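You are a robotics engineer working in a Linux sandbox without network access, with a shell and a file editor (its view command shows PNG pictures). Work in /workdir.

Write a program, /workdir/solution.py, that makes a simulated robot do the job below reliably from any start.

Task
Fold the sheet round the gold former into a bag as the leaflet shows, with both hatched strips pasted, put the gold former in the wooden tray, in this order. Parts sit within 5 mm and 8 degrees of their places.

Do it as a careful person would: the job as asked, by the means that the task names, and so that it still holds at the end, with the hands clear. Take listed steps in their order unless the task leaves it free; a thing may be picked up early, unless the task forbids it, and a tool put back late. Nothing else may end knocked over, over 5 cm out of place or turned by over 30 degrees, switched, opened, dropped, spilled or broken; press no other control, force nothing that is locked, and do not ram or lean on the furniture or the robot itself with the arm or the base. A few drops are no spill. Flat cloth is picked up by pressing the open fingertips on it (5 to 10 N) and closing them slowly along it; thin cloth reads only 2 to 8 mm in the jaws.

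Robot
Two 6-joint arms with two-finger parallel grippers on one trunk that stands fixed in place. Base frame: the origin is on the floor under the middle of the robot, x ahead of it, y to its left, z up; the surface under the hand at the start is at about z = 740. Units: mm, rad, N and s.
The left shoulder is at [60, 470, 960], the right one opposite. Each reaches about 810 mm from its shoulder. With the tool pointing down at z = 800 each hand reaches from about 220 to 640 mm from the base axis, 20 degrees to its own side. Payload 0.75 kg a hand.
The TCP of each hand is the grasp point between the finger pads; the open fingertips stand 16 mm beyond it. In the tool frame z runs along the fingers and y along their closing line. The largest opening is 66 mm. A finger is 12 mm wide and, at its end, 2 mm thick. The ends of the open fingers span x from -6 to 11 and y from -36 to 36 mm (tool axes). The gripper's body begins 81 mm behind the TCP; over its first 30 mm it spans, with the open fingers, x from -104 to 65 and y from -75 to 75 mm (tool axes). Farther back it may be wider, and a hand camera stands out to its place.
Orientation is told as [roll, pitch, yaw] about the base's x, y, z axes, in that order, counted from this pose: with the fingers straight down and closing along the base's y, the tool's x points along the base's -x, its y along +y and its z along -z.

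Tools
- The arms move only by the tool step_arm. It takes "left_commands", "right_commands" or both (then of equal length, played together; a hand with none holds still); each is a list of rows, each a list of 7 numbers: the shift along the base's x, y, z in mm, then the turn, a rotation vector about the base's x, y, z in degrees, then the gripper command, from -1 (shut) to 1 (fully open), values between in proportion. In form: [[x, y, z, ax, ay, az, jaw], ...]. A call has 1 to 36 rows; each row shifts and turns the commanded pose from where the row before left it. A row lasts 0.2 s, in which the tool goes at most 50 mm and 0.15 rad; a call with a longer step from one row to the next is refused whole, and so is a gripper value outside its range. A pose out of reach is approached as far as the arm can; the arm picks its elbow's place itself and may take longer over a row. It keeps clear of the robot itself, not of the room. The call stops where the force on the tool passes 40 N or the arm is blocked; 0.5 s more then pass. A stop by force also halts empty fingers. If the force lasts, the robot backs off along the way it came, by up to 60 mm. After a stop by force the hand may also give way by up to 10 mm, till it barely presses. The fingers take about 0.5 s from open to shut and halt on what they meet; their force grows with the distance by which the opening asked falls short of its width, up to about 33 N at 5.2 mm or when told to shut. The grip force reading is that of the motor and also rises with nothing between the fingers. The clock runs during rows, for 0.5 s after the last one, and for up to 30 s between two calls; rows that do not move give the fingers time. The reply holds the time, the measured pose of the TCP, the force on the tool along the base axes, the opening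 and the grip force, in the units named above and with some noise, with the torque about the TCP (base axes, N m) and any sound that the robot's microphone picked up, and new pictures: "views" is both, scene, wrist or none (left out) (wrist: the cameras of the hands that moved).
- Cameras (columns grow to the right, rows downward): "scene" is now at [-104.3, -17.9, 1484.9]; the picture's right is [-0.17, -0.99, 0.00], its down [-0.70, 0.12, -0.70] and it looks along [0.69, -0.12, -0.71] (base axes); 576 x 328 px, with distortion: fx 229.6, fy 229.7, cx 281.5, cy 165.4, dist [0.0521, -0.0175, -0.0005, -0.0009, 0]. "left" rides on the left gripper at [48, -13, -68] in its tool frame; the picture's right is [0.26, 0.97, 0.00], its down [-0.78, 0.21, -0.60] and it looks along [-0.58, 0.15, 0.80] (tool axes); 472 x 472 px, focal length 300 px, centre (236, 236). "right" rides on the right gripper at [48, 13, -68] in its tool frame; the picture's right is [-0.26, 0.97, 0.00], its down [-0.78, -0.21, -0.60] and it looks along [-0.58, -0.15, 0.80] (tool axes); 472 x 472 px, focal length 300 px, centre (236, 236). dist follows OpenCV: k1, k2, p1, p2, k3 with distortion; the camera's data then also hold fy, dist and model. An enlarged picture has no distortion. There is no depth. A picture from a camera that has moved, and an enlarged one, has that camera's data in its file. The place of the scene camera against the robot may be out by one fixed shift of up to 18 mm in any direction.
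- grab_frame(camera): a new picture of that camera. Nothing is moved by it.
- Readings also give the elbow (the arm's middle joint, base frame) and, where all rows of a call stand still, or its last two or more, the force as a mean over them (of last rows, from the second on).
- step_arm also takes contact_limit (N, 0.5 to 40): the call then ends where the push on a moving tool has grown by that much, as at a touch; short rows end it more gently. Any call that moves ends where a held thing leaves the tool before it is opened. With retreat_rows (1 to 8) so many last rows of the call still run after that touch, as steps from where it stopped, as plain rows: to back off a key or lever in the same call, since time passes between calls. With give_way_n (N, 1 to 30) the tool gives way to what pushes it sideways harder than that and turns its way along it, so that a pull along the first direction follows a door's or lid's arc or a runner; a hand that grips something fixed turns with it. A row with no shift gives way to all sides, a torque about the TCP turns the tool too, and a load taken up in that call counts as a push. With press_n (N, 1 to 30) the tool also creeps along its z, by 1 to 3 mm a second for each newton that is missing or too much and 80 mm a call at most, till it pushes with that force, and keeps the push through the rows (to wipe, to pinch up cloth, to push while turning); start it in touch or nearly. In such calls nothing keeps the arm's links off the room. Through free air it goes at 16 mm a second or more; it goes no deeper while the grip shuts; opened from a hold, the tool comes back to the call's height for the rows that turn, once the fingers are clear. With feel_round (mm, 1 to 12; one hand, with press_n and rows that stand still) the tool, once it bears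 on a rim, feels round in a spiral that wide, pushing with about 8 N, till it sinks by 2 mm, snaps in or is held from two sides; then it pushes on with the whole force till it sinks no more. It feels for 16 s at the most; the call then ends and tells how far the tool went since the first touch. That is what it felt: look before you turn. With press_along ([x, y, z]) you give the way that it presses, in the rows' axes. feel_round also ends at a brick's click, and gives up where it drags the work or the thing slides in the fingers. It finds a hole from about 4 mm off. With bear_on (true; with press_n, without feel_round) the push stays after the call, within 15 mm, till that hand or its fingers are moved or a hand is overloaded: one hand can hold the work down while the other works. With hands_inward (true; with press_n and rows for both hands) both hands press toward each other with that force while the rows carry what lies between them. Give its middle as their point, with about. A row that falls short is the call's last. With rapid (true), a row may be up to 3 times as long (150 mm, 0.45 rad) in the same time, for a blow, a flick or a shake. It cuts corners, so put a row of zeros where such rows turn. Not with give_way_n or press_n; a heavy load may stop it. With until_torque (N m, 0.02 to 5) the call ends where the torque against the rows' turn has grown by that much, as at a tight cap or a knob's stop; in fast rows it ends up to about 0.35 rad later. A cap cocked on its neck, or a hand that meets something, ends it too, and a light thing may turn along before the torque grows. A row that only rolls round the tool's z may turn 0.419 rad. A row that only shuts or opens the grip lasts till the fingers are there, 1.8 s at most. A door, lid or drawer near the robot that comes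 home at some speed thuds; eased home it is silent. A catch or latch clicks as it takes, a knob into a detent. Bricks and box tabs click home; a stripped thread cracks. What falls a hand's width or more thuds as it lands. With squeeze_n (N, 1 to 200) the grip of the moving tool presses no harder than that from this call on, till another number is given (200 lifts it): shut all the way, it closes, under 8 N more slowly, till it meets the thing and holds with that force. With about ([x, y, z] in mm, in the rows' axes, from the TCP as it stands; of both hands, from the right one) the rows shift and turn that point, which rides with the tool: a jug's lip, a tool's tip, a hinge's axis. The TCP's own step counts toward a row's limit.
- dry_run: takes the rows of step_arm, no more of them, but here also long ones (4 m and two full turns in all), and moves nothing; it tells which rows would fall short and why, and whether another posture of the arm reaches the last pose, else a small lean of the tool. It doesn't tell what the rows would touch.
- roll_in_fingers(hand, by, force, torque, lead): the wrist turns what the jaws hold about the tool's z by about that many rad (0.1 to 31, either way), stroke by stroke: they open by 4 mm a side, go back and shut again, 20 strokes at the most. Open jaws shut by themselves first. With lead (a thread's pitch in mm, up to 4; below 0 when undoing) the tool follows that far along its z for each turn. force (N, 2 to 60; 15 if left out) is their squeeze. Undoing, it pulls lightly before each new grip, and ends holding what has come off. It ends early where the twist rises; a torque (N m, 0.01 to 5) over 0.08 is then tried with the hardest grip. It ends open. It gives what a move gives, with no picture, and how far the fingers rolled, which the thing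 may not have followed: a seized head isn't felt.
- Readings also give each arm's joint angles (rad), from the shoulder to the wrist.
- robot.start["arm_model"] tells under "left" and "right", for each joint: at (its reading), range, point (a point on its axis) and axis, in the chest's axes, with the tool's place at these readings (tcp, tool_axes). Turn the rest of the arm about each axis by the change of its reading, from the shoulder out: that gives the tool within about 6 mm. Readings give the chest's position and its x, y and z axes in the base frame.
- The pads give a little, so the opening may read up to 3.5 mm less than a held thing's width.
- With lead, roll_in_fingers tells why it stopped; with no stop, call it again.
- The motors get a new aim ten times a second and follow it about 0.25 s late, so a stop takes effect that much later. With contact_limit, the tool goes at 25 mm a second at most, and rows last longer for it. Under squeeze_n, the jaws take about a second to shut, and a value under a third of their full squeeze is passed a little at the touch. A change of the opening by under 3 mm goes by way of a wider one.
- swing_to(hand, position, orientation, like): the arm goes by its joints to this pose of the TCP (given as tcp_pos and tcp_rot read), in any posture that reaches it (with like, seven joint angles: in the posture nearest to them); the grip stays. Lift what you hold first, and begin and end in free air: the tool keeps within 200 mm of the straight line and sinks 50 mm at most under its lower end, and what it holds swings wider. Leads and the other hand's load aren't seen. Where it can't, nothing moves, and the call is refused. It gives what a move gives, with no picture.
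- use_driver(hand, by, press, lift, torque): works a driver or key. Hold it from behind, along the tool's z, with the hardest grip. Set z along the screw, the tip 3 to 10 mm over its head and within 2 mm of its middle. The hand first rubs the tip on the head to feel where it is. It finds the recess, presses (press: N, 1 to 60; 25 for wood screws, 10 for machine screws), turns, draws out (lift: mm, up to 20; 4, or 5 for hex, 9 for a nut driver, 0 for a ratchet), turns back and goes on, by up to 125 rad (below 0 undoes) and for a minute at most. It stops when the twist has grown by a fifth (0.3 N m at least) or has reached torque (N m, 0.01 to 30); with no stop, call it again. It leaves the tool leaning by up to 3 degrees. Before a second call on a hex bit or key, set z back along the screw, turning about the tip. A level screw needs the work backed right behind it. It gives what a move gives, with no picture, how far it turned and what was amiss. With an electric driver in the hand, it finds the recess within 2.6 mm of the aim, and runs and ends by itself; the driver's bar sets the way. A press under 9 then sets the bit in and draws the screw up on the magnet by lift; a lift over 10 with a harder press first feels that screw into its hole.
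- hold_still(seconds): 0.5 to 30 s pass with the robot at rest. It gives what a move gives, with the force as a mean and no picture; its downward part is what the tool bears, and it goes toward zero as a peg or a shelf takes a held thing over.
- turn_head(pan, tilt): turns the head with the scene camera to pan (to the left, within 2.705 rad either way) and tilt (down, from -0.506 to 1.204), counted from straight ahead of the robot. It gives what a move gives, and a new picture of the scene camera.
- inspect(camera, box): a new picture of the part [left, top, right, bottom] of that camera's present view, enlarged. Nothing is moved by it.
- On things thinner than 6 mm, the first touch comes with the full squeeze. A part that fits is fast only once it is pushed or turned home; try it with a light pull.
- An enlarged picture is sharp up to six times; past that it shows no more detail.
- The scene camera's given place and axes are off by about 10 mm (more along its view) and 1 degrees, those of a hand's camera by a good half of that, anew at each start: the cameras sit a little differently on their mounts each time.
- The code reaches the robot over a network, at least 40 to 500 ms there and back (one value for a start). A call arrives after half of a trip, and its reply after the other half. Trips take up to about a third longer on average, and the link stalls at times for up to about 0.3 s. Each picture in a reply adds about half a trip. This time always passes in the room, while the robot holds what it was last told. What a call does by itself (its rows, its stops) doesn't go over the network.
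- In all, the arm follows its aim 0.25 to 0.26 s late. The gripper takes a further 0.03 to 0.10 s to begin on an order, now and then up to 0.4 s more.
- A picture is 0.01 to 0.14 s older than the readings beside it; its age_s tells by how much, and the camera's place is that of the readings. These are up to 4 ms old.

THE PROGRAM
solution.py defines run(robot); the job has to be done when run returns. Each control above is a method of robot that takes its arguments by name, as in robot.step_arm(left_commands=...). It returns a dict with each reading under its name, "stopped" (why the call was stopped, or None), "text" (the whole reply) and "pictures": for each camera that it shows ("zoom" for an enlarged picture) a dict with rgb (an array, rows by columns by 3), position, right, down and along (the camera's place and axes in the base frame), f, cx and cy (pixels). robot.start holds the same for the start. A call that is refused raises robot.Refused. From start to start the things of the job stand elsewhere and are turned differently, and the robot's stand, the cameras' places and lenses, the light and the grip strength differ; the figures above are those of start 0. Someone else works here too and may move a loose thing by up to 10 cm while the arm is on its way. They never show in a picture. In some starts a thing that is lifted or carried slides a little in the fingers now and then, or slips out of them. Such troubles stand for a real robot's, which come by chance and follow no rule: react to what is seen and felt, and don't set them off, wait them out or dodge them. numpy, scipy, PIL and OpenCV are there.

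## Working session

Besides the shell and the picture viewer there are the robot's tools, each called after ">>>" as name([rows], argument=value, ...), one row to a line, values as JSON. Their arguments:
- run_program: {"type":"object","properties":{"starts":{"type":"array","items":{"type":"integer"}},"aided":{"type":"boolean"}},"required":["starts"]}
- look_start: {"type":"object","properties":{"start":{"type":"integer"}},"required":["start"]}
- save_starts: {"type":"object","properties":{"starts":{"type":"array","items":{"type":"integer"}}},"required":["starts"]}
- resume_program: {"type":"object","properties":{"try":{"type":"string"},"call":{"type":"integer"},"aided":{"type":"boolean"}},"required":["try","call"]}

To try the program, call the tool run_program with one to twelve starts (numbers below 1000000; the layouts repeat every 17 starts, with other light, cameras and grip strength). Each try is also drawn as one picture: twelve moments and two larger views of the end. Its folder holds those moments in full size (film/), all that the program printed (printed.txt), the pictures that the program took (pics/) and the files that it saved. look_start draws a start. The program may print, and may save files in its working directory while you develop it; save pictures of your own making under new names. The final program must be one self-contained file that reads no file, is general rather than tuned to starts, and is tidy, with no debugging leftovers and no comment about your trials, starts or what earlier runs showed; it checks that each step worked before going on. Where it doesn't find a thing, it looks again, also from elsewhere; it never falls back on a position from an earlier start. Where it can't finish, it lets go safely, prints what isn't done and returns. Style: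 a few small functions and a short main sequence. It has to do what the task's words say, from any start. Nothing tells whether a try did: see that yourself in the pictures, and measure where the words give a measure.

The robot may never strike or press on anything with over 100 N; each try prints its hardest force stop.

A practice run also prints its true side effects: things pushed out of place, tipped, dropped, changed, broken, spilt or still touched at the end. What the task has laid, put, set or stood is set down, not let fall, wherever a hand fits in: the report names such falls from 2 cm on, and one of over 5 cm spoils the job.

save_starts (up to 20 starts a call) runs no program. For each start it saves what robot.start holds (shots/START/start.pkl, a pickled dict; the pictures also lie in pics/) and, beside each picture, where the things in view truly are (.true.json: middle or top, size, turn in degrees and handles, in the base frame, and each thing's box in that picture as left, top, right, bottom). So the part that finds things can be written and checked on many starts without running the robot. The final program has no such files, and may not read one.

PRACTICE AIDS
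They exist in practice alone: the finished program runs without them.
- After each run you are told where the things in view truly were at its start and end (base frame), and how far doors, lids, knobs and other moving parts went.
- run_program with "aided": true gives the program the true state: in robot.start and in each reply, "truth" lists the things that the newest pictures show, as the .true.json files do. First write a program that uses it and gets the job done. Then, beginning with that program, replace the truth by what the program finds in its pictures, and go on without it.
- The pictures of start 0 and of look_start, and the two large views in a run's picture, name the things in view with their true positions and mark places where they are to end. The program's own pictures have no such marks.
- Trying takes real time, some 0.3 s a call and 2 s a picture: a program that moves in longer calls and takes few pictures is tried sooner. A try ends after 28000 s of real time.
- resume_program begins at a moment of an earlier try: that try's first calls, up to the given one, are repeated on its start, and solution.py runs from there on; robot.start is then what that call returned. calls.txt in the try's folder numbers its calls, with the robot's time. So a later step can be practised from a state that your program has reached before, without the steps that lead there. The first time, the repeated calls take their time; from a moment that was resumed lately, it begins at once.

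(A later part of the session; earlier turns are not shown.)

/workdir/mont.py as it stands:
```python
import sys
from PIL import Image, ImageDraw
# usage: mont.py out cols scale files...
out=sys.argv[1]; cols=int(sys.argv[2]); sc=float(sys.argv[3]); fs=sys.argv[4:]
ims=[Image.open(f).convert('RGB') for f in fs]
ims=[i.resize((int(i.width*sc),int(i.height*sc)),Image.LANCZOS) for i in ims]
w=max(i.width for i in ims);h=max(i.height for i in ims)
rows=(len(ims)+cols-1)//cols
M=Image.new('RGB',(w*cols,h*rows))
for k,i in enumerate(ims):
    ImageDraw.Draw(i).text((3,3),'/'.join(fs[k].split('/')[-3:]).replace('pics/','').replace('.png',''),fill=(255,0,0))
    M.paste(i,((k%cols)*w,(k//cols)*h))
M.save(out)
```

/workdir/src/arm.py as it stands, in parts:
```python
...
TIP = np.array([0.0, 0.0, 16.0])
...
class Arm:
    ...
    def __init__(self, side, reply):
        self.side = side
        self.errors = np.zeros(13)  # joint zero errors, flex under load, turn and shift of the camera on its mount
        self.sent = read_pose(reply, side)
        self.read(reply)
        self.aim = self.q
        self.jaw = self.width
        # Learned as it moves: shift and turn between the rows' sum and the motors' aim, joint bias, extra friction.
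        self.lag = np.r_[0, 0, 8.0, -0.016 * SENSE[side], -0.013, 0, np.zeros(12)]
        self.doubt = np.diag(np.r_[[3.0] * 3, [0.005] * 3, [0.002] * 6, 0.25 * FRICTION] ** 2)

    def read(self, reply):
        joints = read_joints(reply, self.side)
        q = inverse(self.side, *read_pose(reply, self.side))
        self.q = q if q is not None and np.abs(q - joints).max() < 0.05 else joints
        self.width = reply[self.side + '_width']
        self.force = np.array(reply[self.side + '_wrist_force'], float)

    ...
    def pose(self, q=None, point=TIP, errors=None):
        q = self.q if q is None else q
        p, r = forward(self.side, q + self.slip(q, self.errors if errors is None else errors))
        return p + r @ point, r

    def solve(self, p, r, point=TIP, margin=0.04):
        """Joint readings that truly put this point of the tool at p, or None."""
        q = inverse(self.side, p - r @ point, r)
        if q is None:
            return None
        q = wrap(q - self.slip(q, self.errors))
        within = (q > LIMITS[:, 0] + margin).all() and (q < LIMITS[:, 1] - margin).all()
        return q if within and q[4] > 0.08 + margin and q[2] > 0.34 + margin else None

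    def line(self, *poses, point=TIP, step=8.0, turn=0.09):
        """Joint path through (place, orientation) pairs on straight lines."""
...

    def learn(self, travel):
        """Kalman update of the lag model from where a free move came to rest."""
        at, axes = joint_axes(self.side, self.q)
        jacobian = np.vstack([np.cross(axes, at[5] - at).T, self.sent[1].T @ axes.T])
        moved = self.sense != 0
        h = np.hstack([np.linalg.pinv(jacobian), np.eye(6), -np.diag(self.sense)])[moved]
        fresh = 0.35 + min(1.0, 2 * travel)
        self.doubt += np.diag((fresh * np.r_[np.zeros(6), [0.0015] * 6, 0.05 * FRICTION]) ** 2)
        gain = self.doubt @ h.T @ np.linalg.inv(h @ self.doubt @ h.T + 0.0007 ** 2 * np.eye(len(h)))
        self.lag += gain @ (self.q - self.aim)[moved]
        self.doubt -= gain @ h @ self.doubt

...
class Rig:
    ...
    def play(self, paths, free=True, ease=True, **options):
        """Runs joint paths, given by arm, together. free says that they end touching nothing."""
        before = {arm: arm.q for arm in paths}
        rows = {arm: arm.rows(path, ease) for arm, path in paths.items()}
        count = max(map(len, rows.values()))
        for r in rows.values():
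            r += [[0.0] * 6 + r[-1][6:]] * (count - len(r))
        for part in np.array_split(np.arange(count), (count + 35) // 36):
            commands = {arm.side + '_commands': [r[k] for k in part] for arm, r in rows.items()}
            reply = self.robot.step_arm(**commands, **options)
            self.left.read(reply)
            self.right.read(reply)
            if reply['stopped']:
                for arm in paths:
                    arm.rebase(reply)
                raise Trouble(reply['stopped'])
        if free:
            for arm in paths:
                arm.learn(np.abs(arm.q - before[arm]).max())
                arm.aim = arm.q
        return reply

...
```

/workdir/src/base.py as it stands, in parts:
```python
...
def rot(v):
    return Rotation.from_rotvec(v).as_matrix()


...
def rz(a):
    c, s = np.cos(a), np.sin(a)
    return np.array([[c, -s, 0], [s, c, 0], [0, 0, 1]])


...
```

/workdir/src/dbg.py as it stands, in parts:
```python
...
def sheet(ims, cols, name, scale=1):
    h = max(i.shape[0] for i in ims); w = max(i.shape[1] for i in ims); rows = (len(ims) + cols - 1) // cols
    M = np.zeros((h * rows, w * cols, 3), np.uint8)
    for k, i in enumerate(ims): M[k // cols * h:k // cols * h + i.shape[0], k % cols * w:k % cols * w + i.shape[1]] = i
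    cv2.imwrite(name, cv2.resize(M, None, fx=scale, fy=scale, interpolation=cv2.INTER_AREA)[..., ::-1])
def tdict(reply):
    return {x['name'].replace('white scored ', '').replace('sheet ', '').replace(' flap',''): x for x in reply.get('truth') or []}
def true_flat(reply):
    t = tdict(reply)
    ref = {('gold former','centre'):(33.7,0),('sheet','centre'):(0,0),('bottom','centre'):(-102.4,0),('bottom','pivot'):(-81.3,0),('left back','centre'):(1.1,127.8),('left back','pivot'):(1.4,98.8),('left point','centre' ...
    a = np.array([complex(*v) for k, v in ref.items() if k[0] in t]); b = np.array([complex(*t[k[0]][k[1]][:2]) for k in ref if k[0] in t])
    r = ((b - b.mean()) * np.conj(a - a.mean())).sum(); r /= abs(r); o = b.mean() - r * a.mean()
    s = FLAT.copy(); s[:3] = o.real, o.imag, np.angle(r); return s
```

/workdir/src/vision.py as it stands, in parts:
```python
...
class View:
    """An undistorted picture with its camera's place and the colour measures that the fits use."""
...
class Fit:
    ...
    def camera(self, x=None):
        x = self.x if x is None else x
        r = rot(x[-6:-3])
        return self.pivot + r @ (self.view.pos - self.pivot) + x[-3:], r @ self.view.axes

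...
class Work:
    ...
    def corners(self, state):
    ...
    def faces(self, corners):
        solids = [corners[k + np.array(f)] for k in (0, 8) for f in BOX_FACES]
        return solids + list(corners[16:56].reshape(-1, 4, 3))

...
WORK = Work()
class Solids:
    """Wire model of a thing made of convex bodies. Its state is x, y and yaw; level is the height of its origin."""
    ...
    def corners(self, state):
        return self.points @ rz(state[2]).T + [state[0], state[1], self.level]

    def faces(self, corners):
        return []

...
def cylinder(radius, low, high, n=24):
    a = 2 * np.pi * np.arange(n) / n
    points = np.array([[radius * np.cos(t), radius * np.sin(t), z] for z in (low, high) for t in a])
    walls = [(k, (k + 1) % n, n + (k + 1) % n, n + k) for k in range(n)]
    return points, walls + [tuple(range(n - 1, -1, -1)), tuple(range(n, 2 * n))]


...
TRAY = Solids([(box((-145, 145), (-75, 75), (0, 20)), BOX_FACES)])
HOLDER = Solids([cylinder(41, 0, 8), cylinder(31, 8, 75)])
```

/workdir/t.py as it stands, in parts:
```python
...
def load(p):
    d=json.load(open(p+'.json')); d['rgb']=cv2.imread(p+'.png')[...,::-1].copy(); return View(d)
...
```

View /workdir/start0/pics/000_scene.png

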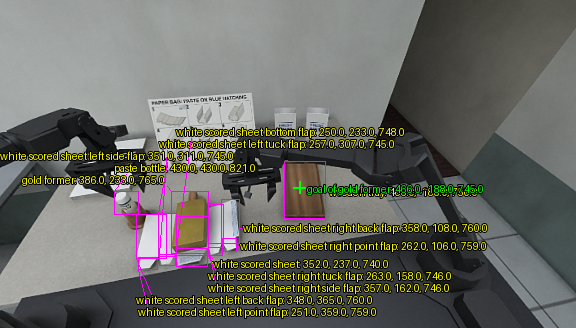

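```bash
cd /workdir && ls pics runs/002_start0 runs/002_start0/pics | head -80; cat exp/e8.py; cat shots/0/pics/*scene*.true.json | head -150
```

```text
pics:
m1.png

runs/002_start0:
calls.txt
film
film.png
pics
printed.txt
solution.py

runs/002_start0/pics:
000_left.json
000_left.png
000_right.json
000_right.png
000_scene.json
000_scene.png
001_zoom.json
001_zoom.png
002_zoom.json
002_zoom.png
003_zoom.json
003_zoom.png
import pickle
def run(robot):
    np.set_printoptions(formatter={'float':lambda v:'%4.1f'%v},linewidth=200)
    g=Rig(robot); L,Rr=g.left,g.right
    g.play({L:L.swing(L.solve(np.array([330,470,1080.]),DOWN))})
    for a,P,R in ((Rr,np.array([370,130,900.]),hand(60,45)),(L,np.array([370,200,950.]),hand(-90,45))):
        g.play({a:a.swing(a.solve(P,R))}); print(a.pose()[0]-P)
        rng=np.random.default_rng(0);E=[]
        for k in range(16):
            P2=P+unit(rng.normal(size=3))*[3,10,30,30][k%4]
            g.move(a,(P2,R),step=5); e1=a.pose()[0]-P2
            g.move(a,(P2,R),step=5); E.append(np.r_[e1,np.linalg.norm(a.pose()[0]-P2)])
        print(np.array(E).T); print(a.lag*np.r_[[1]*3,[1e3]*15])
        if a is Rr: g.play({a:a.swing(a.solve(np.array([330,-470,1080.]),DOWN))})
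    # portraits of the gripper
    c=robot.start['pictures']['scene']; out=[]
    P=np.array([330,100,1050.]); d=unit(P-c['position']); x=np.array([d@c['right'],d@c['down']])/(d@c['along']); u,v=c['cx']+c['f']*x[0],c['cy']+c['f']*x[1]
    z=unit(np.cross(d,Z)); R0=np.column_stack([d,np.cross(z,d),z])
    for roll,jaw in ((0,66),(90,66),(90,0),(0,0)):
        R=R0@rz(np.radians(roll)); L.jaw=jaw; g.play({L:L.swing(L.solve(P+z*80,R))})
        r=robot.inspect(camera='scene',box=[int(u-70),int(v-40),int(u+70),int(v+40)]); out.append((L.pose(point=np.zeros(3)),r['pictures']['zoom']))
        if roll==0: robot.inspect(camera='left',box=[100,100,400,400])
    pickle.dump(out,open('grip.pkl','wb'))
{"time_s": 0.0, "things": [{"name": "white scored sheet", "centre": [352.0, 237.0, 740.0], "size": [100.0, 163.0, 1.0], "yaw": -88.0, "tilt": 0, "foot_top_z": [740.0, 741.0], "box": [176, 216, 208, 255]}, {"name": "gold former", "centre": [386.0, 238.0, 765.0], "size": [98.0, 222.0, 48.0], "yaw": -88.0, "tilt": 0, "foot_top_z": [741.0, 789.0], "box": [171, 191, 208, 253]}, {"name": "tray", "top": [466.0, -188.0, 745.0], "size": [138.0, 278.0], "yaw": -100.0}, {"name": "white scored sheet right point flap", "centre": [262.0, 106.0, 759.0], "handles": [[252.0, 101.0, 761.0]], "moves": "turns", "axis": [-0.04, 0.95, -0.31], "pivot": [277.0, 110.0, 758.0], "now": -0.0, "shut_open": [90.0, 0.0], "box": [222, 238, 236, 251]}, {"name": "white scored sheet right back flap", "centre": [358.0, 108.0, 760.0], "moves": "turns", "axis": [-1.0, -0.04, 0.0], "pivot": [358.0, 137.0, 751.0], "now": 6.4, "shut_open": [90.0, 0.0], "box": [221, 199, 239, 243]}, {"name": "paste bottle", "centre": [430.0, 430.0, 821.0], "size": [38.0, 38.0, 126.0], "yaw": -90.0, "tilt": 0, "foot_top_z": [758.0, 884.0], "box":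 [114, 191, 138, 214]}, {"name": "white scored sheet right tuck flap", "centre": [263.0, 158.0, 746.0], "handles": [[255.0, 158.0, 746.0]], "moves": "turns", "axis": [-0.04, 0.98, -0.2], "pivot": [277.0, 158.0, 746.0], "now": -0.0, "shut_open": [90.0, 0.0], "box": [208, 243, 222, 255]}, {"name": "white scored sheet right side flap", "centre": [357.0, 162.0, 746.0], "moves": "turns", "axis": [-1.0, -0.04, 0.0], "pivot": [356.0, 187.0, 740.0], "now": 11.4, "shut_open": [90.0, 0.0], "box": [208, 204, 223, 247]}, {"name": "white scored sheet left back flap", "centre": [348.0, 365.0, 760.0], "moves": "turns", "axis": [1.0, 0.04, 0.0], "pivot": [350.0, 336.0, 750.0], "now": 6.4, "shut_open": [90.0, 0.0], "box": [136, 214, 166, 258]}, {"name": "white scored sheet left point flap", "centre": [251.0, 359.0, 759.0], "handles": [[241.0, 363.0, 760.0]], "moves": "turns", "axis": [-0.04, 0.95, 0.31], "pivot": [267.0, 356.0, 758.0], "now": -0.0, "shut_open": [90.0, 0.0], "box": [138, 257, 157, 269]}, {"name": "white scored sheet left side flap", "centre": [351.0, 311.0, 745.0], "moves": "turns", "axis": [1.0, 0.04, 0.0], "pivot": [352.0, 287.0, 740.0], "now": 11.4, "shut_open": [90.0, 0.0], "box": [158, 213, 176, 256]}, {"name": "white scored sheet left tuck flap", "centre": [257.0, 307.0, 745.0], "handles": [[249.0, 307.0, 745.0]], "moves": "turns", "axis": [-0.04, 0.98, 0.2], "pivot": [271.0, 308.0, 745.0], "now": -0.0, "shut_open": [90.0, 0.0], "box": [159, 254, 175, 265]}, {"name": "white scored sheet bottom flap", "centre": [250.0, 233.0, 748.0], "handles": [[233.0, 232.0, 754.0]], "moves": "turns", "axis": [-0.04, 1.0, 0.0], "pivot": [271.0, 233.0, 740.0], "now": 19.9, "shut_open": [90.0, 0.0], "box": [176, 248, 207, 266]}, {"name": "wooden tray", "centre": [466.0, -188.0, 750.0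], "size": [150.0, 290.0, 20.0], "yaw": -100.0, "tilt": 0, "foot_top_z": [740.0, 760.0], "box": [284, 161, 325, 218]}]}
```

```bash
cd /workdir && python mont.py pics/m1.png 2 1 runs/002_start0/pics/00[123]_zoom.png runs/002_start0/pics/000_left.png
```

```text
(no output)
```

View /workdir/pics/m1.png

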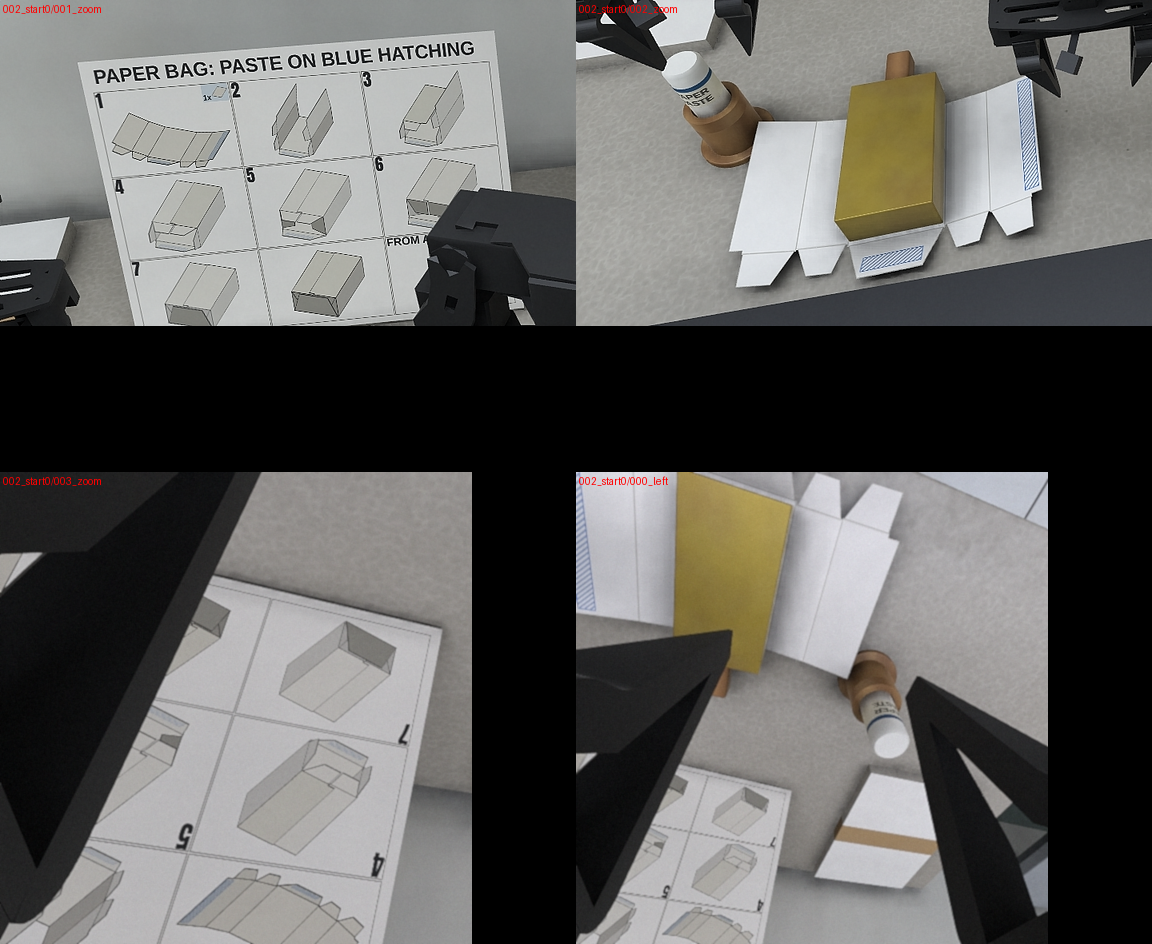

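```bash
cd /workdir && cat exp/e7.py | head -60; echo ------; cat exp/e6.py | head -60; echo -----; cat cal1.py; echo ----; cat cal2.py; echo ----; cat cal3.py; nproc; free -g
```

```text
def run(robot):
    np.set_printoptions(formatter={'float':lambda v:'%5.1f'%v})
    x = X(robot); h='right'
    park={h:inverse(h,np.array([330,s*470,1080.]),DOWN) for h,s in (('left',1),('right',-1))}
    x.send('left',jrows(x,'left',park['left']),tag=None)
    R=rz(1.1)@ry(-0.8)@DOWN
    def e(): 
        p,R=read_pose(x.last,h); return np.r_[rz(-1.1)@(p-x.p[h]),np.degrees(rz(-1.1)@rotvec(R@x.R[h].T))[1]]
    x.send(h,jrows(x,h,inverse(h,np.array([370,130,900.]),R)),tag=None); print('arr',e())
    for dz in (50,-50):
        x.go(h,x.p[h]+[0,0,dz],v=10,tag=None); print('dz',dz,e())
        x.go(h,n=20,tag=None); print('still',e())
        x.send(h,[[0,0,.02,0,0,0,1],[0,0,-.02,0,0,0,1]]*10,tag=None); print('tiny',e())
        x.send(h,[[0,.3,0,0,0,0,1],[0,-.3,0,0,0,0,1]]*10,tag=None); print('small',e())
        x.last=robot.hold_still(seconds=4); print('hold',e())
    for ax in range(3):
        for step,n in ((3,3),(10,10)):
            E=[]
            for sg in (1,1,1,1,1,1,-1,-1,-1,-1,-1,-1):
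                x.go(h,x.p[h]+rz(1.1)[:,ax]*sg*step*(-1 if ax==0 else 1),n=n,tag=None); E.append(e())
            print('ax',ax,step,np.array(E)[:,ax])
            if ax!=2: print('   z  ',np.array(E)[:,2])
    for dz in (36,-36,36,-36):
        x.go(h,x.p[h]+[0,0,dz],v=1,tag=None); print('slow dz',dz,e())
------
def run(robot):
    x = X(robot); o,A=sheet_frame(robot.start); W=lambda *p:o+A@np.array(p,float)
    rng=np.random.default_rng(1); data=[]
    park={h:inverse(h,np.array([330,s*470,1080.]),DOWN) for h,s in (('left',1),('right',-1))}
    for h in park: x.send(h,jrows(x,h,park[h]),tag=None)
    sc=[x.zoom(W(10,0,20),w) for w in (170,110)]
    for h in ('left','right'):
        c=robot.start['pictures'][h]; p0,R0=read_pose(robot.start,h)
        cp=R0.T@(c['position']-p0); cR=R0.T@np.array([c['right'],c['down'],c['along']]).T
        az=np.arctan2(*(o-SHOULDER[h])[1::-1]); k=0
        for _ in range(100000):
            R=rz(az+rng.uniform(-1.2,1.2))@ry(-rng.uniform(0,0.95))@rz(rng.uniform(-1.7,1.7))@DOWN
            d=R@cR@unit([rng.uniform(-.15,.15),rng.uniform(-.42,-.15),1])
            p=W(0,0,35)-d*rng.uniform(190,290)-R@cp
            q=inverse(h,p,R)
            if not okq(q) or p[2]<850 or (p[2]<930 and (p-100*R[:,2])[1]>290): continue
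            x.send(h,jrows(x,h,q),tag=None)
            for j in range(2):
                dq=rng.normal(size=6)*rng.choice([0.004,0.01,0.02]); x.send(h,jrows(x,h,inverse(h,x.p[h],x.R[h])+dq)+x.rows(h,n=2)*int(rng.integers(2)),tag=None)
            r=x.go(h,tag=None,views='wrist'); data.append((h,len(x.log)-1,r)); k+=1
            if k==26: break
        x.send(h,jrows(x,h,park[h]),tag=None)
    pickle.dump((robot.start,sc,data,x.log),open('cal.pkl','wb'))
    print([l[-1] for l in x.log if l[-1]])
-----
import pickle,sys,time
for f in ('base','vision','dbg'): exec(open(f'src/{f}.py').read())
np.set_printoptions(precision=1,suppress=True,linewidth=200)
out={}
for s in (5,8,9):
    start,sc,data,log=pickle.load(open(f'runs/010_start{s}/cal.pkl','rb'))
    st=true_flat(start); ims=[]; out[s]=[]
    for r in sc:
        v=View(r['pictures']['zoom']); f=Fit(v,WORK,st,0,0.02,20).refine((30,15),(COLOUR,)).refine((6,4,3)); ims.append(draw(f)); print('scene',np.degrees(f.x[-6:-3]).round(2),f.x[-3:],f.share)
    t=time.time();sh=[]
    for h,k,r in data:
        if s==9 and h=='right': continue
        v=View(r['pictures'][h]); p,R=read_pose(r,h)
        f=Fit(v,WORK,st,0,0.06,8,pivot=p).refine((50,30,15),(COLOUR,)).refine((12,6,4,3)); ims.append(draw(f)); sh.append(f.share)
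        out[s].append((h,read_joints(r,h),p,R,v.pos,v.axes,*f.camera(),f.x[-6:],f.information[-6:,-6:],f.share,log[k]))
    print(s,time.time()-t,np.array(sh)*10)
    if s==5: keep=ims[1:4]+ims[30:32]
    if s==8: keep+=ims[1:4]+ims[30:32]
sheet(keep,5,'pics/m1.png',0.7)
pickle.dump(out,open('calfit.pkl','wb'))
----
import pickle,sys,time
for f in ('base','vision','dbg'): exec(open(f'src/{f}.py').read())
np.set_printoptions(precision=1,suppress=True,linewidth=220)
out=pickle.load(open('calfit.pkl','rb'))
def chain(side,q):
    s=SENSE[side]; r=rz(s*q[0]); S=SHOULDER[side]; y=r[:,1]
    e=S+r@ry(q[1]+UPPER_BEND)@[0,0,UPPER]; r=r@ry(q[1]+q[2]-np.pi/2); w=e+r[:,0]*FORE; a4=s*r[:,0]
    r=r@rx(s*q[3]); a5=r[:,1]; r=r@ry(q[4])@rx(s*q[5])@FLANGE
    return np.array([S,S,e,w,w,w]),np.array([s*Z,y,y,a4,a5,s*r[:,2]]),w+HAND*r[:,2],r
def grav(side,q):
    P,Ax,p,R=chain(side,q)
    ms=[(1,0.79,P[1]+0.7*(P[2]-P[1])),(2,0.32,P[2]+0.35*(P[3]-P[2])),(3,0.41,P[2]+0.84*(P[3]-P[2])),(4,0.115,P[3]+47*R[:,2]),(5,0.6,P[3]+105*R[:,2]-12*R[:,0])]
    return np.array([sum(m*9.81e-3*np.cross(c-P[j],-Z)@Ax[j] for k,m,c in ms if k>=j) for j in range(6)])
def skew(v): return np.cross(np.eye(3),v)
def feats(h,q,use):
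    P,Ax,p,R=chain(h,q); J=np.vstack([Ax.T,np.cross(Ax,p-P).T]); g=grav(h,q); F=[]
    I=np.eye(3);O=np.zeros((3,3))
    d={'off':(J,0.03),'cam':(np.block([[R*0.012,O],[O,R*5]]),1),'base':(np.block([[I*0.01,O],[-skew(p-P[0])*0.01,I*5]]),1),'flex':(J*g,np.array([1,.01,.01,.05,.05,.1])),'lash':(J*np.tanh(g/0.03),0.02),'gain':(J*q,0.01),
       'len':(np.vstack([O,np.array([unit(P[2]-P[1]),unit(P[3]-P[2]),R[:,2]]).T]),2),'sin':(np.hstack([J*np.sin(q),J*np.cos(q)]),0.01)}
    return np.hstack([d[k][0]*d[k][1] for k in use]),d
if __name__=='__main__':
  for s in out:
    for h in ('left','right'):
        D=[d for d in out[s] if d[0]==h and d[10]>0.7]
        if not D: continue
        print(s,h,len(D),'raw mean',np.degrees(np.mean([d[8][:3] for d in D],0)),np.mean([d[8][3:] for d in D],0),'sd',np.degrees(np.std([d[8][:3] for d in D],0)),np.std([d[8][3:] for d in D],0))
        for use in (('off','cam'),('off','cam','flex'),('off','cam','flex','lash'),('off','cam','flex','lash','base','gain','len')):
            Fs=[feats(h,d[1],use)[0] for d in D]; C=np.diag([.002**2]*3+[.3**2]*3)
            Ws=[np.linalg.inv(np.linalg.inv(d[9]+1e-6*np.eye(6))+C) for d in D]
            H=sum(F.T@W@F for F,W in zip(Fs,Ws))+np.eye(Fs[0].shape[1]); b=sum(F.T@W@d[8] for F,W,d in zip(Fs,Ws,D))
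            x=np.linalg.solve(H,b)
            r=np.array([d[8]-F@np.linalg.solve(H-F.T@W@F,b-F.T@W@d[8]) for F,W,d in zip(Fs,Ws,D)])
            print('   ',len(use),'LOO',np.degrees(r[:,:3].std(0)),r[:,3:].std(0),end=' ')
            if len(use)==4: print('off',np.degrees(x[:6]*.03),'cam',np.degrees(x[6:9]*.012),x[9:12]*5,'flex',np.degrees(x[12:18]*[1,.01,.01,.05,.05,.1]),'lash',np.degrees(x[18:]*.02),end='')
            print()
----
exec(open('cal2.py').read().split("if __name__")[0])
from scipy.optimize import least_squares
def pred(h,q,x,cp,cR,extra):
    p,R=forward(h,q+x[:6]+extra); return p+R@(cp+x[9:12]),R@rot(x[6:9])@cR
for s in out:
    for h in ('left','right'):
        D=[d for d in out[s] if d[0]==h and d[10]>0.7]
        if not D: continue
        C=np.diag([.001**2]*3+[.2**2]*3); Ws=[np.linalg.cholesky(np.linalg.inv(np.linalg.inv(d[9]+1e-6*np.eye(6))+C)).T for d in D]
        cp=np.mean([d[3].T@(d[4]-d[2]) for d in D],0); cR=D[0][3].T@D[0][5]
        fk=np.array([forward(h,d[1])[0]-d[2] for d in D]); 
        Q=[inverse(h,d[2],d[3]) for d in D]
        G=[grav(h,q) for q in Q]; E=[q-inverse(h,d[11][2],d[11][3]) for q,d in zip(Q,D)]
        print(s,h,'fk-read',fk.std(0),'meas sd',np.median([np.sqrt(np.diag(np.linalg.inv(d[9]))) for d in D],0)*[57,57,57,1,1,1])
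        for name,ex,sd in (('none',lambda i,y:0,1),('flex',lambda i,y:y*G[i],.03),('lash',lambda i,y:y*np.tanh(G[i]/.02),.02),('dir',lambda i,y:y*E[i],1),('gain',lambda i,y:y*Q[i],.03)):
            def raw(x):
                r=[]
                for i,d in enumerate(D):
                    pos,ax=pred(h,Q[i],x,cp,cR,ex(i,x[12:])); dR=d[7]@ax.T
                    r.append(np.r_[rotvec(dR),d[6]+dR@(d[2]-pos)-d[2]])
                return np.array(r)
            S=np.r_[[.04]*6,[.012]*3,[7]*3,[sd]*6]
            so=least_squares(lambda x:np.r_[np.concatenate([W@r for W,r in zip(Ws,raw(x*S))]),x],np.zeros(18),loss='soft_l1'); x=so.x*S; r=raw(x)
            print('   ',name,round(so.cost),np.degrees(r[:,:3].std(0)),r[:,3:].std(0),np.degrees(x[:9]),x[9:12],np.degrees(x[12:]))
2
               total        used        free      shared  buff/cache   available
Mem:               3           0           3           0           0           3
Swap:              0           0           0
```

```bash
cd /workdir && cat > lay.py <<'EOF'
import json,glob,pickle
for f in ('base','arm','vision','dbg'): exec(open(f'src/{f}.py').read())
def layout(s):
    th={}
    for f in glob.glob(f'shots/{s}/pics/*.true.json'):
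        for x in json.load(open(f))['things']: th[x['name']]=x
    return {'truth':list(th.values())}
if __name__=='__main__':
    ims=[]
    for s in range(17):
        r=layout(s); t=tdict(r); st=true_flat(r)
        print(s,np.round(st[:2]),round(np.degrees(st[2])),'bottle',t['paste bottle']['centre'][:2] if 'paste bottle' in t else None,'tray',t['wooden tray']['centre'][:2],t['wooden tray']['yaw']+90,[t[k]['now'] for k in ('left side','left back','right side','right back','bottom') if k in t], 'former',(rz(-st[2])@(np.array(t['gold former']['centre'])-[*st[:2],0])).round()[:2],t['gold former']['yaw']-t['sheet']['yaw'] if 'sheet' in t else None)
        im=np.full((200,380,3),255,np.uint8); px=lambda p:np.round(np.c_[(650-p[:,1])/3,(750-p[:,0])/3]).astype(np.int32)
        c=WORK.corners(st)
        for f in WORK.faces(c): cv2.polylines(im,[px(f)],True,(90,90,90))
        cv2.polylines(im,[px(c[56:60])],True,(0,0,255))
        cv2.polylines(im,[cv2.convexHull(px(TRAY.corners([*t['wooden tray']['centre'][:2],np.radians(t['wooden tray']['yaw']+90)])))],True,(200,100,0))
        if 'paste bottle' in t: cv2.circle(im,tuple(px(np.array([t['paste bottle']['centre']]))[0].tolist()),13,(255,0,0))
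        cv2.line(im,(0,192),(380,192),(0,0,0)); cv2.line(im,(217,185),(217,199),(0,0,0)); cv2.putText(im,str(s),(5,20),0,.6,(0,0,0)); ims.append(im)
    sheet(ims,4,'pics/m1.png')
EOF
python lay.py
```

```text
0 [352. 237.] 2 bottle [430.0, 430.0] tray [466.0, -188.0] -10.0 [11.4, 6.4, 11.4, 6.4, 19.9] former [34. -0.] 0.0
1 [397. 165.] 27 bottle [430.0, 430.0] tray [438.0, -116.0] 22.0 [11.4, 6.4, 11.4, 6.4, 19.9] former [34. -0.] 0.0
2 [441. 115.] -141 bottle [480.0, 330.0] tray [557.0, -287.0] -13.0 [11.4, 6.4, 11.4, 6.4, 19.9] former [34.  0.] 0.0
3 [461. 129.] -128 bottle [480.0, 330.0] tray [426.0, -216.0] 3.0 [11.4, 6.4, 11.4, 6.4, 19.9] former [34. -0.] 0.0
4 [348. 166.] -4 bottle [430.0, 430.0] tray [399.0, -83.0] -5.0 [11.4, 6.4, 11.4, 6.4, 19.9] former [34. -0.] 0.0
5 [410.  79.] 70 bottle [380.0, 430.0] tray [384.0, -198.0] 18.0 [11.4, 6.4, 11.4, 6.4, 19.9] former [34. -0.] 0.0
6 [387. 248.] -59 bottle [330.0, 480.0] tray [366.0, -133.0] 4.0 [11.4, 6.4, 11.4, 6.4, 19.9] former [34.  0.] 0.0
7 [419. 119.] -57 bottle [480.0, 430.0] tray [532.0, -175.0] 0.0 [11.4, 6.4, 11.4, 6.4, 19.9] former [34.  0.] 0.0
8 [408. 120.] -163 bottle [380.0, 430.0] tray [405.0, -125.0] 4.0 [11.4, 6.4, 11.4, 6.4, 19.9] former [34. -0.] 0.0
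9 [359.   3.] -164 bottle [380.0, 330.0] tray [470.0, -242.0] -6.0 [11.4, 6.4, 11.4, 6.4, 19.9] former [33.  0.] 0.0
10 [481.  98.] -145 bottle [480.0, 380.0] tray [450.0, -181.0] 3.0 [11.4, 6.4, 11.4, 6.4, 19.9] former [34. -1.] 0.0
11 [330. 203.] -7 bottle [380.0, 430.0] tray [395.0, -82.0] 18.0 [11.4, 6.4, 11.4, 6.4, 19.9] former [34.  0.] 0.0
12 [371. 152.] -125 bottle [430.0, 380.0] tray [521.0, -204.0] -1.0 [11.4, 6.4, 11.4, 6.4, 19.9] former [33.  0.] 0.0
13 [439. 254.] -151 bottle [380.0, 530.0] tray [399.0, -35.0] -8.0 [11.4, 6.4, 11.4, 6.4, 19.9] former [34.  0.] 0.0
14 [437. 225.] 168 bottle [380.0, 480.0] tray [435.0, -137.0] 16.0 [11.4, 6.4, 11.4, 6.4, 19.9] former [34. -0.] 0.0
15 [380.  83.] 63 bottle [430.0, 380.0] tray [490.0, -237.0] 11.0 [11.4, 6.4, 11.4, 6.4, 19.9] former [33.  0.] 0.0
16 [377. 256.] 89 bottle [380.0, 480.0] tray [358.0, -157.0] 27.0 [11.4, 6.4, 11.4, 6.4, 19.9] former [34.  0.] 0.0
```

View /workdir/pics/m1.png

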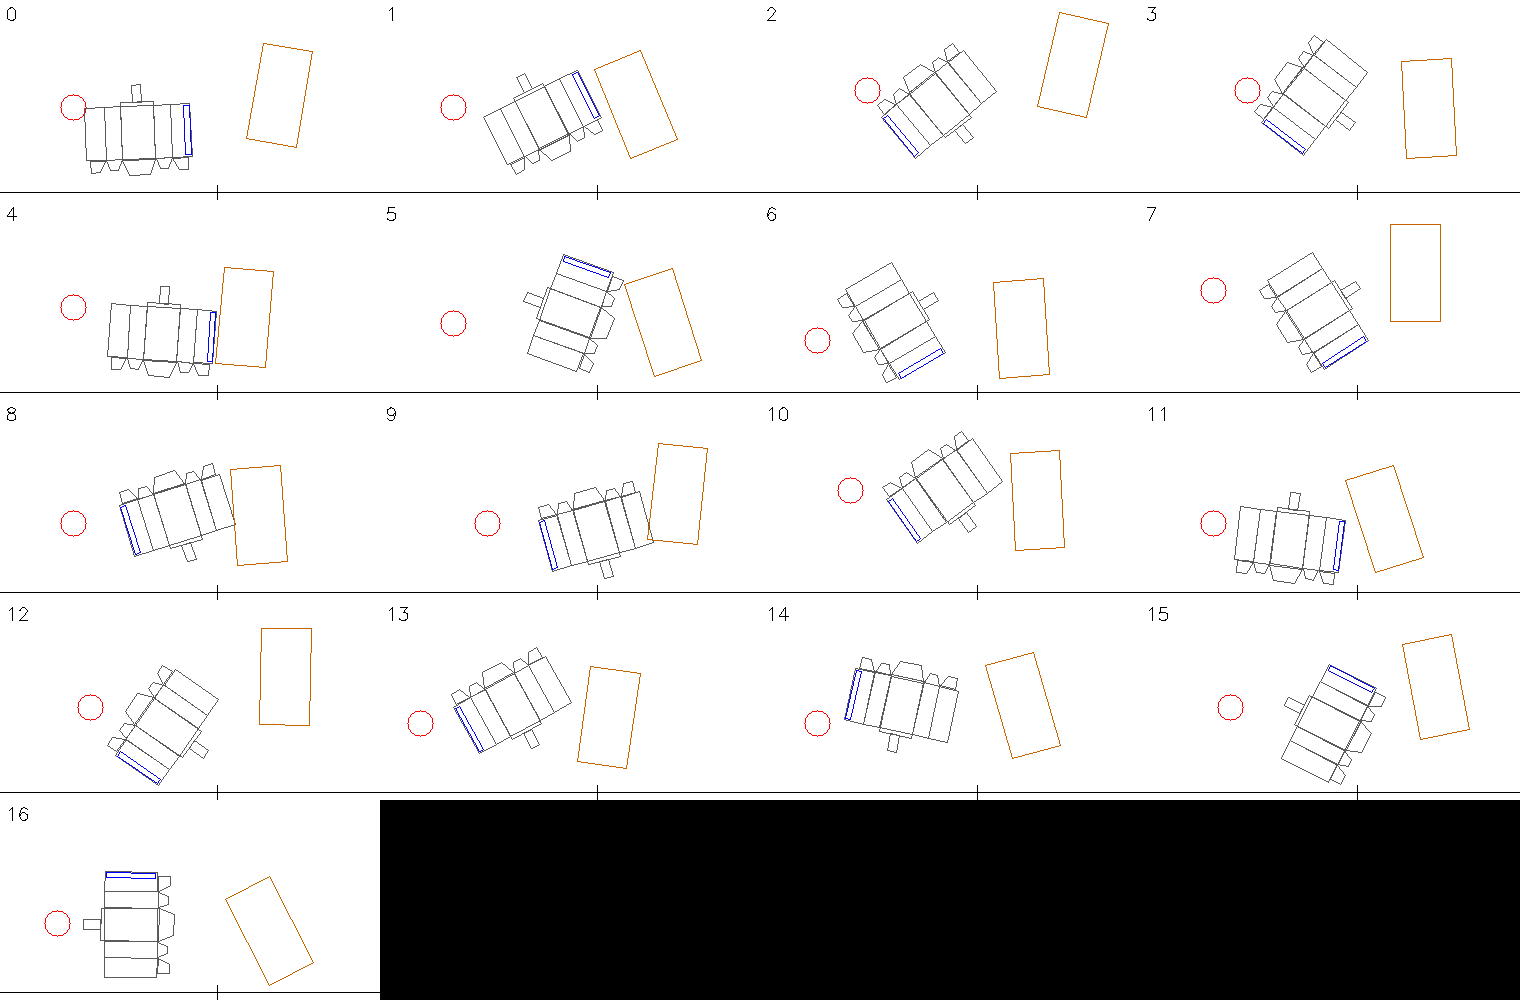

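```bash
cd /workdir
python - <<'EOF'
import re
s=open('/workdir/src/vision.py').read()
s=s.replace("HOLDER = Solids([cylinder(41, 0, 8), cylinder(31, 8, 75)])","HOLDER = Solids([cylinder(40, 0, 7), cylinder(29, 7, 74)])")
open('/workdir/src/vision.py','w').write(s)
s=open('/workdir/src/arm.py').read()
s=s.replace("""    def learn(self, travel):""","""    def learn(self, before):""")
s=s.replace("""        moved = self.sense != 0
""","""        travel = np.abs(self.q - before)
        moved = (self.sense != 0) & (travel > 0.003)
""")
s=s.replace("fresh = 0.35 + min(1.0, 2 * travel)","fresh = 0.35 + min(1.0, 2 * travel.max())")
s=s.replace("arm.learn(np.abs(arm.q - before[arm]).max())","arm.learn(before[arm])")
s=s.replace("""        self.aim = self.q
        self.jaw = self.width
""","""        self.aim = self.q
        self.jaw = self.width
        view, (p, r) = View(reply['pictures'][side]), self.sent
        self.mount = (view.pos - p) @ r, r.T @ view.axes
""")
s=s.replace("""    def solve(self, p, r, point=TIP, margin=0.04):""","""    def camera(self, q, errors):
        \"\"\"Place and axes of the hand camera; without joint readings, in the tool's axes.\"\"\"
        p, r = (np.zeros(3), np.eye(3)) if q is None else self.pose(q, np.zeros(3), errors)
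        return p + r @ (self.mount[0] + errors[10:]), r @ rot(errors[7:10]) @ self.mount[1]

    def solve(self, p, r, point=TIP, margin=0.04):""")
open('/workdir/src/arm.py','w').write(s)
EOF
python - <<'EOF'
import pickle
d=pickle.load(open('/workdir/shots/3/start.pkl','rb'))
print(d.keys()); print({k:v for k,v in d['pictures']['scene'].items() if k!='rgb'}); print(d['pictures'].keys())
for s in range(17):
    d=pickle.load(open(f'/workdir/shots/{s}/start.pkl','rb')); print(s,d['head pan, tilt'],d['left_tcp_pos'],d['right_tcp_pos'],list(d['pictures']),d['pictures']['scene']['position'])
EOF
cat fr.py | head -40; cat t.py | head -50
```

```text
dict_keys(['stopped', 'text', 'time', 'left_tcp_pos', 'left_tcp_rot', 'left_wrist_force', 'left_wrist_torque', 'left_width', 'left_finger_force', 'left_joint angles', 'left_elbow', 'right_tcp_pos', 'right_tcp_rot', 'right_wrist_force', 'right_wrist_torque', 'right_width', 'right_finger_force', 'right_joint angles', 'right_elbow', 'chest position', 'chest axes', 'head pan, tilt', 'pictures', 'arm_model'])
{'position': array([-122.1,   -8.4, 1462.8]), 'right': array([-0.0988, -0.9951,  0.    ]), 'down': array([-0.8502,  0.0844, -0.5196]), 'along': array([ 0.5171, -0.0513, -0.8544]), 'f': 217.4, 'cx': 281.5, 'cy': 165.4, 'fy': 217.5, 'dist': array([ 0.0521, -0.0175, -0.0005, -0.0009,  0.    ]), 'model': 'radial', 'age_s': 0.106}
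dict_keys(['scene', 'right', 'left'])
0 [-0.173, 0.792] [319.5, 313.8, 1024.5] [289.2, 4.7, 944.4] ['scene', 'right', 'left'] [-104.3  -17.9 1484.9]
1 [0.213, 0.819] [418.2, 359.6, 979.0] [289.5, -23.2, 1057.9] ['scene', 'right', 'left'] [-107.    21.7 1482.2]
2 [-0.07, 0.876] [327.8, 134.8, 992.5] [337.2, -105.7, 1017.8] ['scene', 'right', 'left'] [-109.2   -6.8 1476.5]
3 [-0.099, 1.025] [390.0, 226.4, 975.6] [332.6, -120.2, 985.0] ['scene', 'right', 'left'] [-122.1   -8.4 1462.8]
4 [0.389, 0.958] [379.8, 342.7, 1036.9] [288.4, -28.7, 1015.7] ['scene', 'right', 'left'] [-122.7   34.6 1468.5]
5 [-0.134, 0.956] [324.3, 142.8, 1024.3] [336.6, -108.7, 1005.6] ['scene', 'right', 'left'] [-116.4  -12.2 1468.8]
6 [-0.164, 1.052] [368.6, 351.0, 989.0] [351.6, -36.1, 988.8] ['scene', 'right', 'left'] [-125.4  -13.6 1460.5]
7 [-0.059, 0.841] [312.4, 167.1, 1059.3] [331.8, -122.4, 1031.3] ['scene', 'right', 'left'] [-106.4   -5.9 1479.9]
8 [0.038, 0.798] [369.8, 195.1, 996.5] [334.0, -118.0, 1049.8] ['scene', 'right', 'left'] [-103.2    4.  1484.4]
9 [-0.23, 1.105] [275.0, 91.4, 1059.8] [364.9, -202.9, 1019.7] ['scene', 'right', 'left'] [-131.4  -17.7 1456.2]
10 [-0.264, 0.937] [405.7, 188.4, 966.4] [333.8, -116.1, 1001.1] ['scene', 'right', 'left'] [-117.2  -24.3 1470.7]
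11 [-0.065, 0.789] [415.0, 421.3, 1029.9] [289.6, -4.6, 945.2] ['scene', 'right', 'left'] [-102.7   -6.7 1485.4]
12 [-0.173, 0.876] [374.2, 186.7, 1006.0] [281.0, -71.8, 1067.0] ['scene', 'right', 'left'] [-110.5  -16.9 1476.5]
13 [0.316, 0.806] [392.6, 387.5, 1066.9] [353.5, 1.0, 969.6] ['scene', 'right', 'left'] [-108.9   32.1 1483.5]
14 [-0.325, 0.89] [336.3, 336.6, 1038.7] [348.6, -62.3, 1007.2] ['scene', 'right', 'left'] [-115.2  -30.9 1475.1]
15 [-0.058, 1.002] [370.0, 195.1, 1008.1] [314.5, -162.3, 1069.9] ['scene', 'right', 'left'] [-119.8   -5.  1464.7]
16 [0.087, 0.92] [355.9, 309.4, 1065.9] [288.5, 12.2, 944.4] ['scene', 'right', 'left'] [-112.9    8.2 1472.3]
import pickle,sys,re
from scipy.optimize import least_squares
exec(open('cal2.py').read().split("if __name__")[0])
np.set_printoptions(formatter={'float':lambda v:'%5.1f'%v})
for s,h in ((5,'left'),(5,'right'),(8,'left'),(8,'right'),(9,'left')):
    start,sc,data,log=pickle.load(open(f'runs/010_start{s}/cal.pkl','rb'))
    L=[l for l in log if l[0]==h]
    q=np.array([inverse(h,*l[5]) for l in L]); G=np.array([grav(h,a) for a in q])
    T=[]
    for l,a in zip(L,q):
        P,Ax,p,R=chain(h,a); T.append(Ax@np.array(l[7])+np.cross(Ax,p-P)@np.array(l[6])*1e-3)
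    T=np.array(T)
    def QC(x): return np.array([inverse(h,l[2]+x[:3],l[3]@rot(x[3:6]*1e-3)) for l in L])
    def res(x): return ((q-QC(x))*1e3-G*x[6:12]-T*x[12:18])
    so=least_squares(lambda x:np.r_[res(x).ravel(),x*0.03],np.zeros(18),loss='soft_l1',f_scale=3);x=so.x
    p0,R0=read_pose(start,h)
    print(s,h,'off',x[:6],'toDOWN',rotvec(R0.T@DOWN)*1e3,'sag',x[6:12],'1/kp',x[12:],'rms',res(x).std(0))
    def play(x):
        qc=QC(x); lo=x[6:12]*G-(x[12:18]+x[18:24]*abs(G)); hi=x[6:12]*G+(x[12:18]+x[18:24]*abs(G))
        return ((q-qc)*1e3)[1:]-np.clip((q[:-1]-qc[1:])*1e3,lo[1:],hi[1:])
    so=least_squares(lambda x:np.r_[play(x).ravel(),x*0.1],np.r_[x[:12],[3]*6,[1]*6],loss='soft_l1',f_scale=3);x=so.x
    print('    off',x[:6],'sag',x[6:12],'f0',x[12:18],'f1',x[18:],'rms',play(x).std(0))
print(G.min(0),G.max(0),abs(T).max(0))
import pickle,json
for f in ('base','arm','vision','dbg'): exec(open(f'src/{f}.py').read())
np.set_printoptions(precision=1,suppress=True,linewidth=200)
def load(p):
    d=json.load(open(p+'.json')); d['rgb']=cv2.imread(p+'.png')[...,::-1].copy(); return View(d)
v=load('runs/002_start0/pics/002_zoom'); st=true_flat({'truth':json.load(open('shots/0/pics/000_scene.true.json'))['things']})
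f=Fit(v,WORK,st,0,0.02,20); f.centre_on(v.gold,[WORK.corners(st)[:8]],80).refine((12,6),(COLOUR,)).refine((6,4,3)); print(f.share)
v=load('runs/003_start0/pics/004_zoom'); v.pos,v.axes=f.camera()
class H(Solids):
    def corners(s,x):
        s.points=np.vstack([cylinder(x[3],0,x[4])[0],cylinder(x[5],x[4],x[6])[0]]); return Solids.corners(s,x)
g=Fit(v,H([cylinder(41, 0, 8), cylinder(31, 8, 75)]),[430,430,0,41,8,31,75],[2,2,0,3,3,3,5]).refine((10,6,4,3)); print(g.state,g.share)
ims=[draw(g)]
for s in range(17):
    p=pickle.load(open(f'shots/{s}/start.pkl','rb'))['pictures']['scene']; v=View(p)
    xs=np.arange(800,100,-4.);ys=np.arange(650,-450,-4.)
    P=np.stack(np.broadcast_arrays(xs[:,None],ys[None],742),-1); n=(v.project(P)-v.centre)/v.f; r2=(n**2).sum(-1,keepdims=True); n*=1+p['dist'][0]*r2+p['dist'][1]*r2**2
    im=cv2.remap(v.rgb,(n*v.f+v.centre).astype(np.float32),None,1)
    for x in (200,300,550): cv2.line(im,(0,(800-x)//4),(275,(800-x)//4),(255,0,0))
    cv2.putText(im,str(s),(2,15),0,.6,(255,0,0),2); ims.append(im)
ims[0]=cv2.resize(ims[0][20:290,20:444],(275,175))
sheet(ims,6,'pics/m1.png',1)
```

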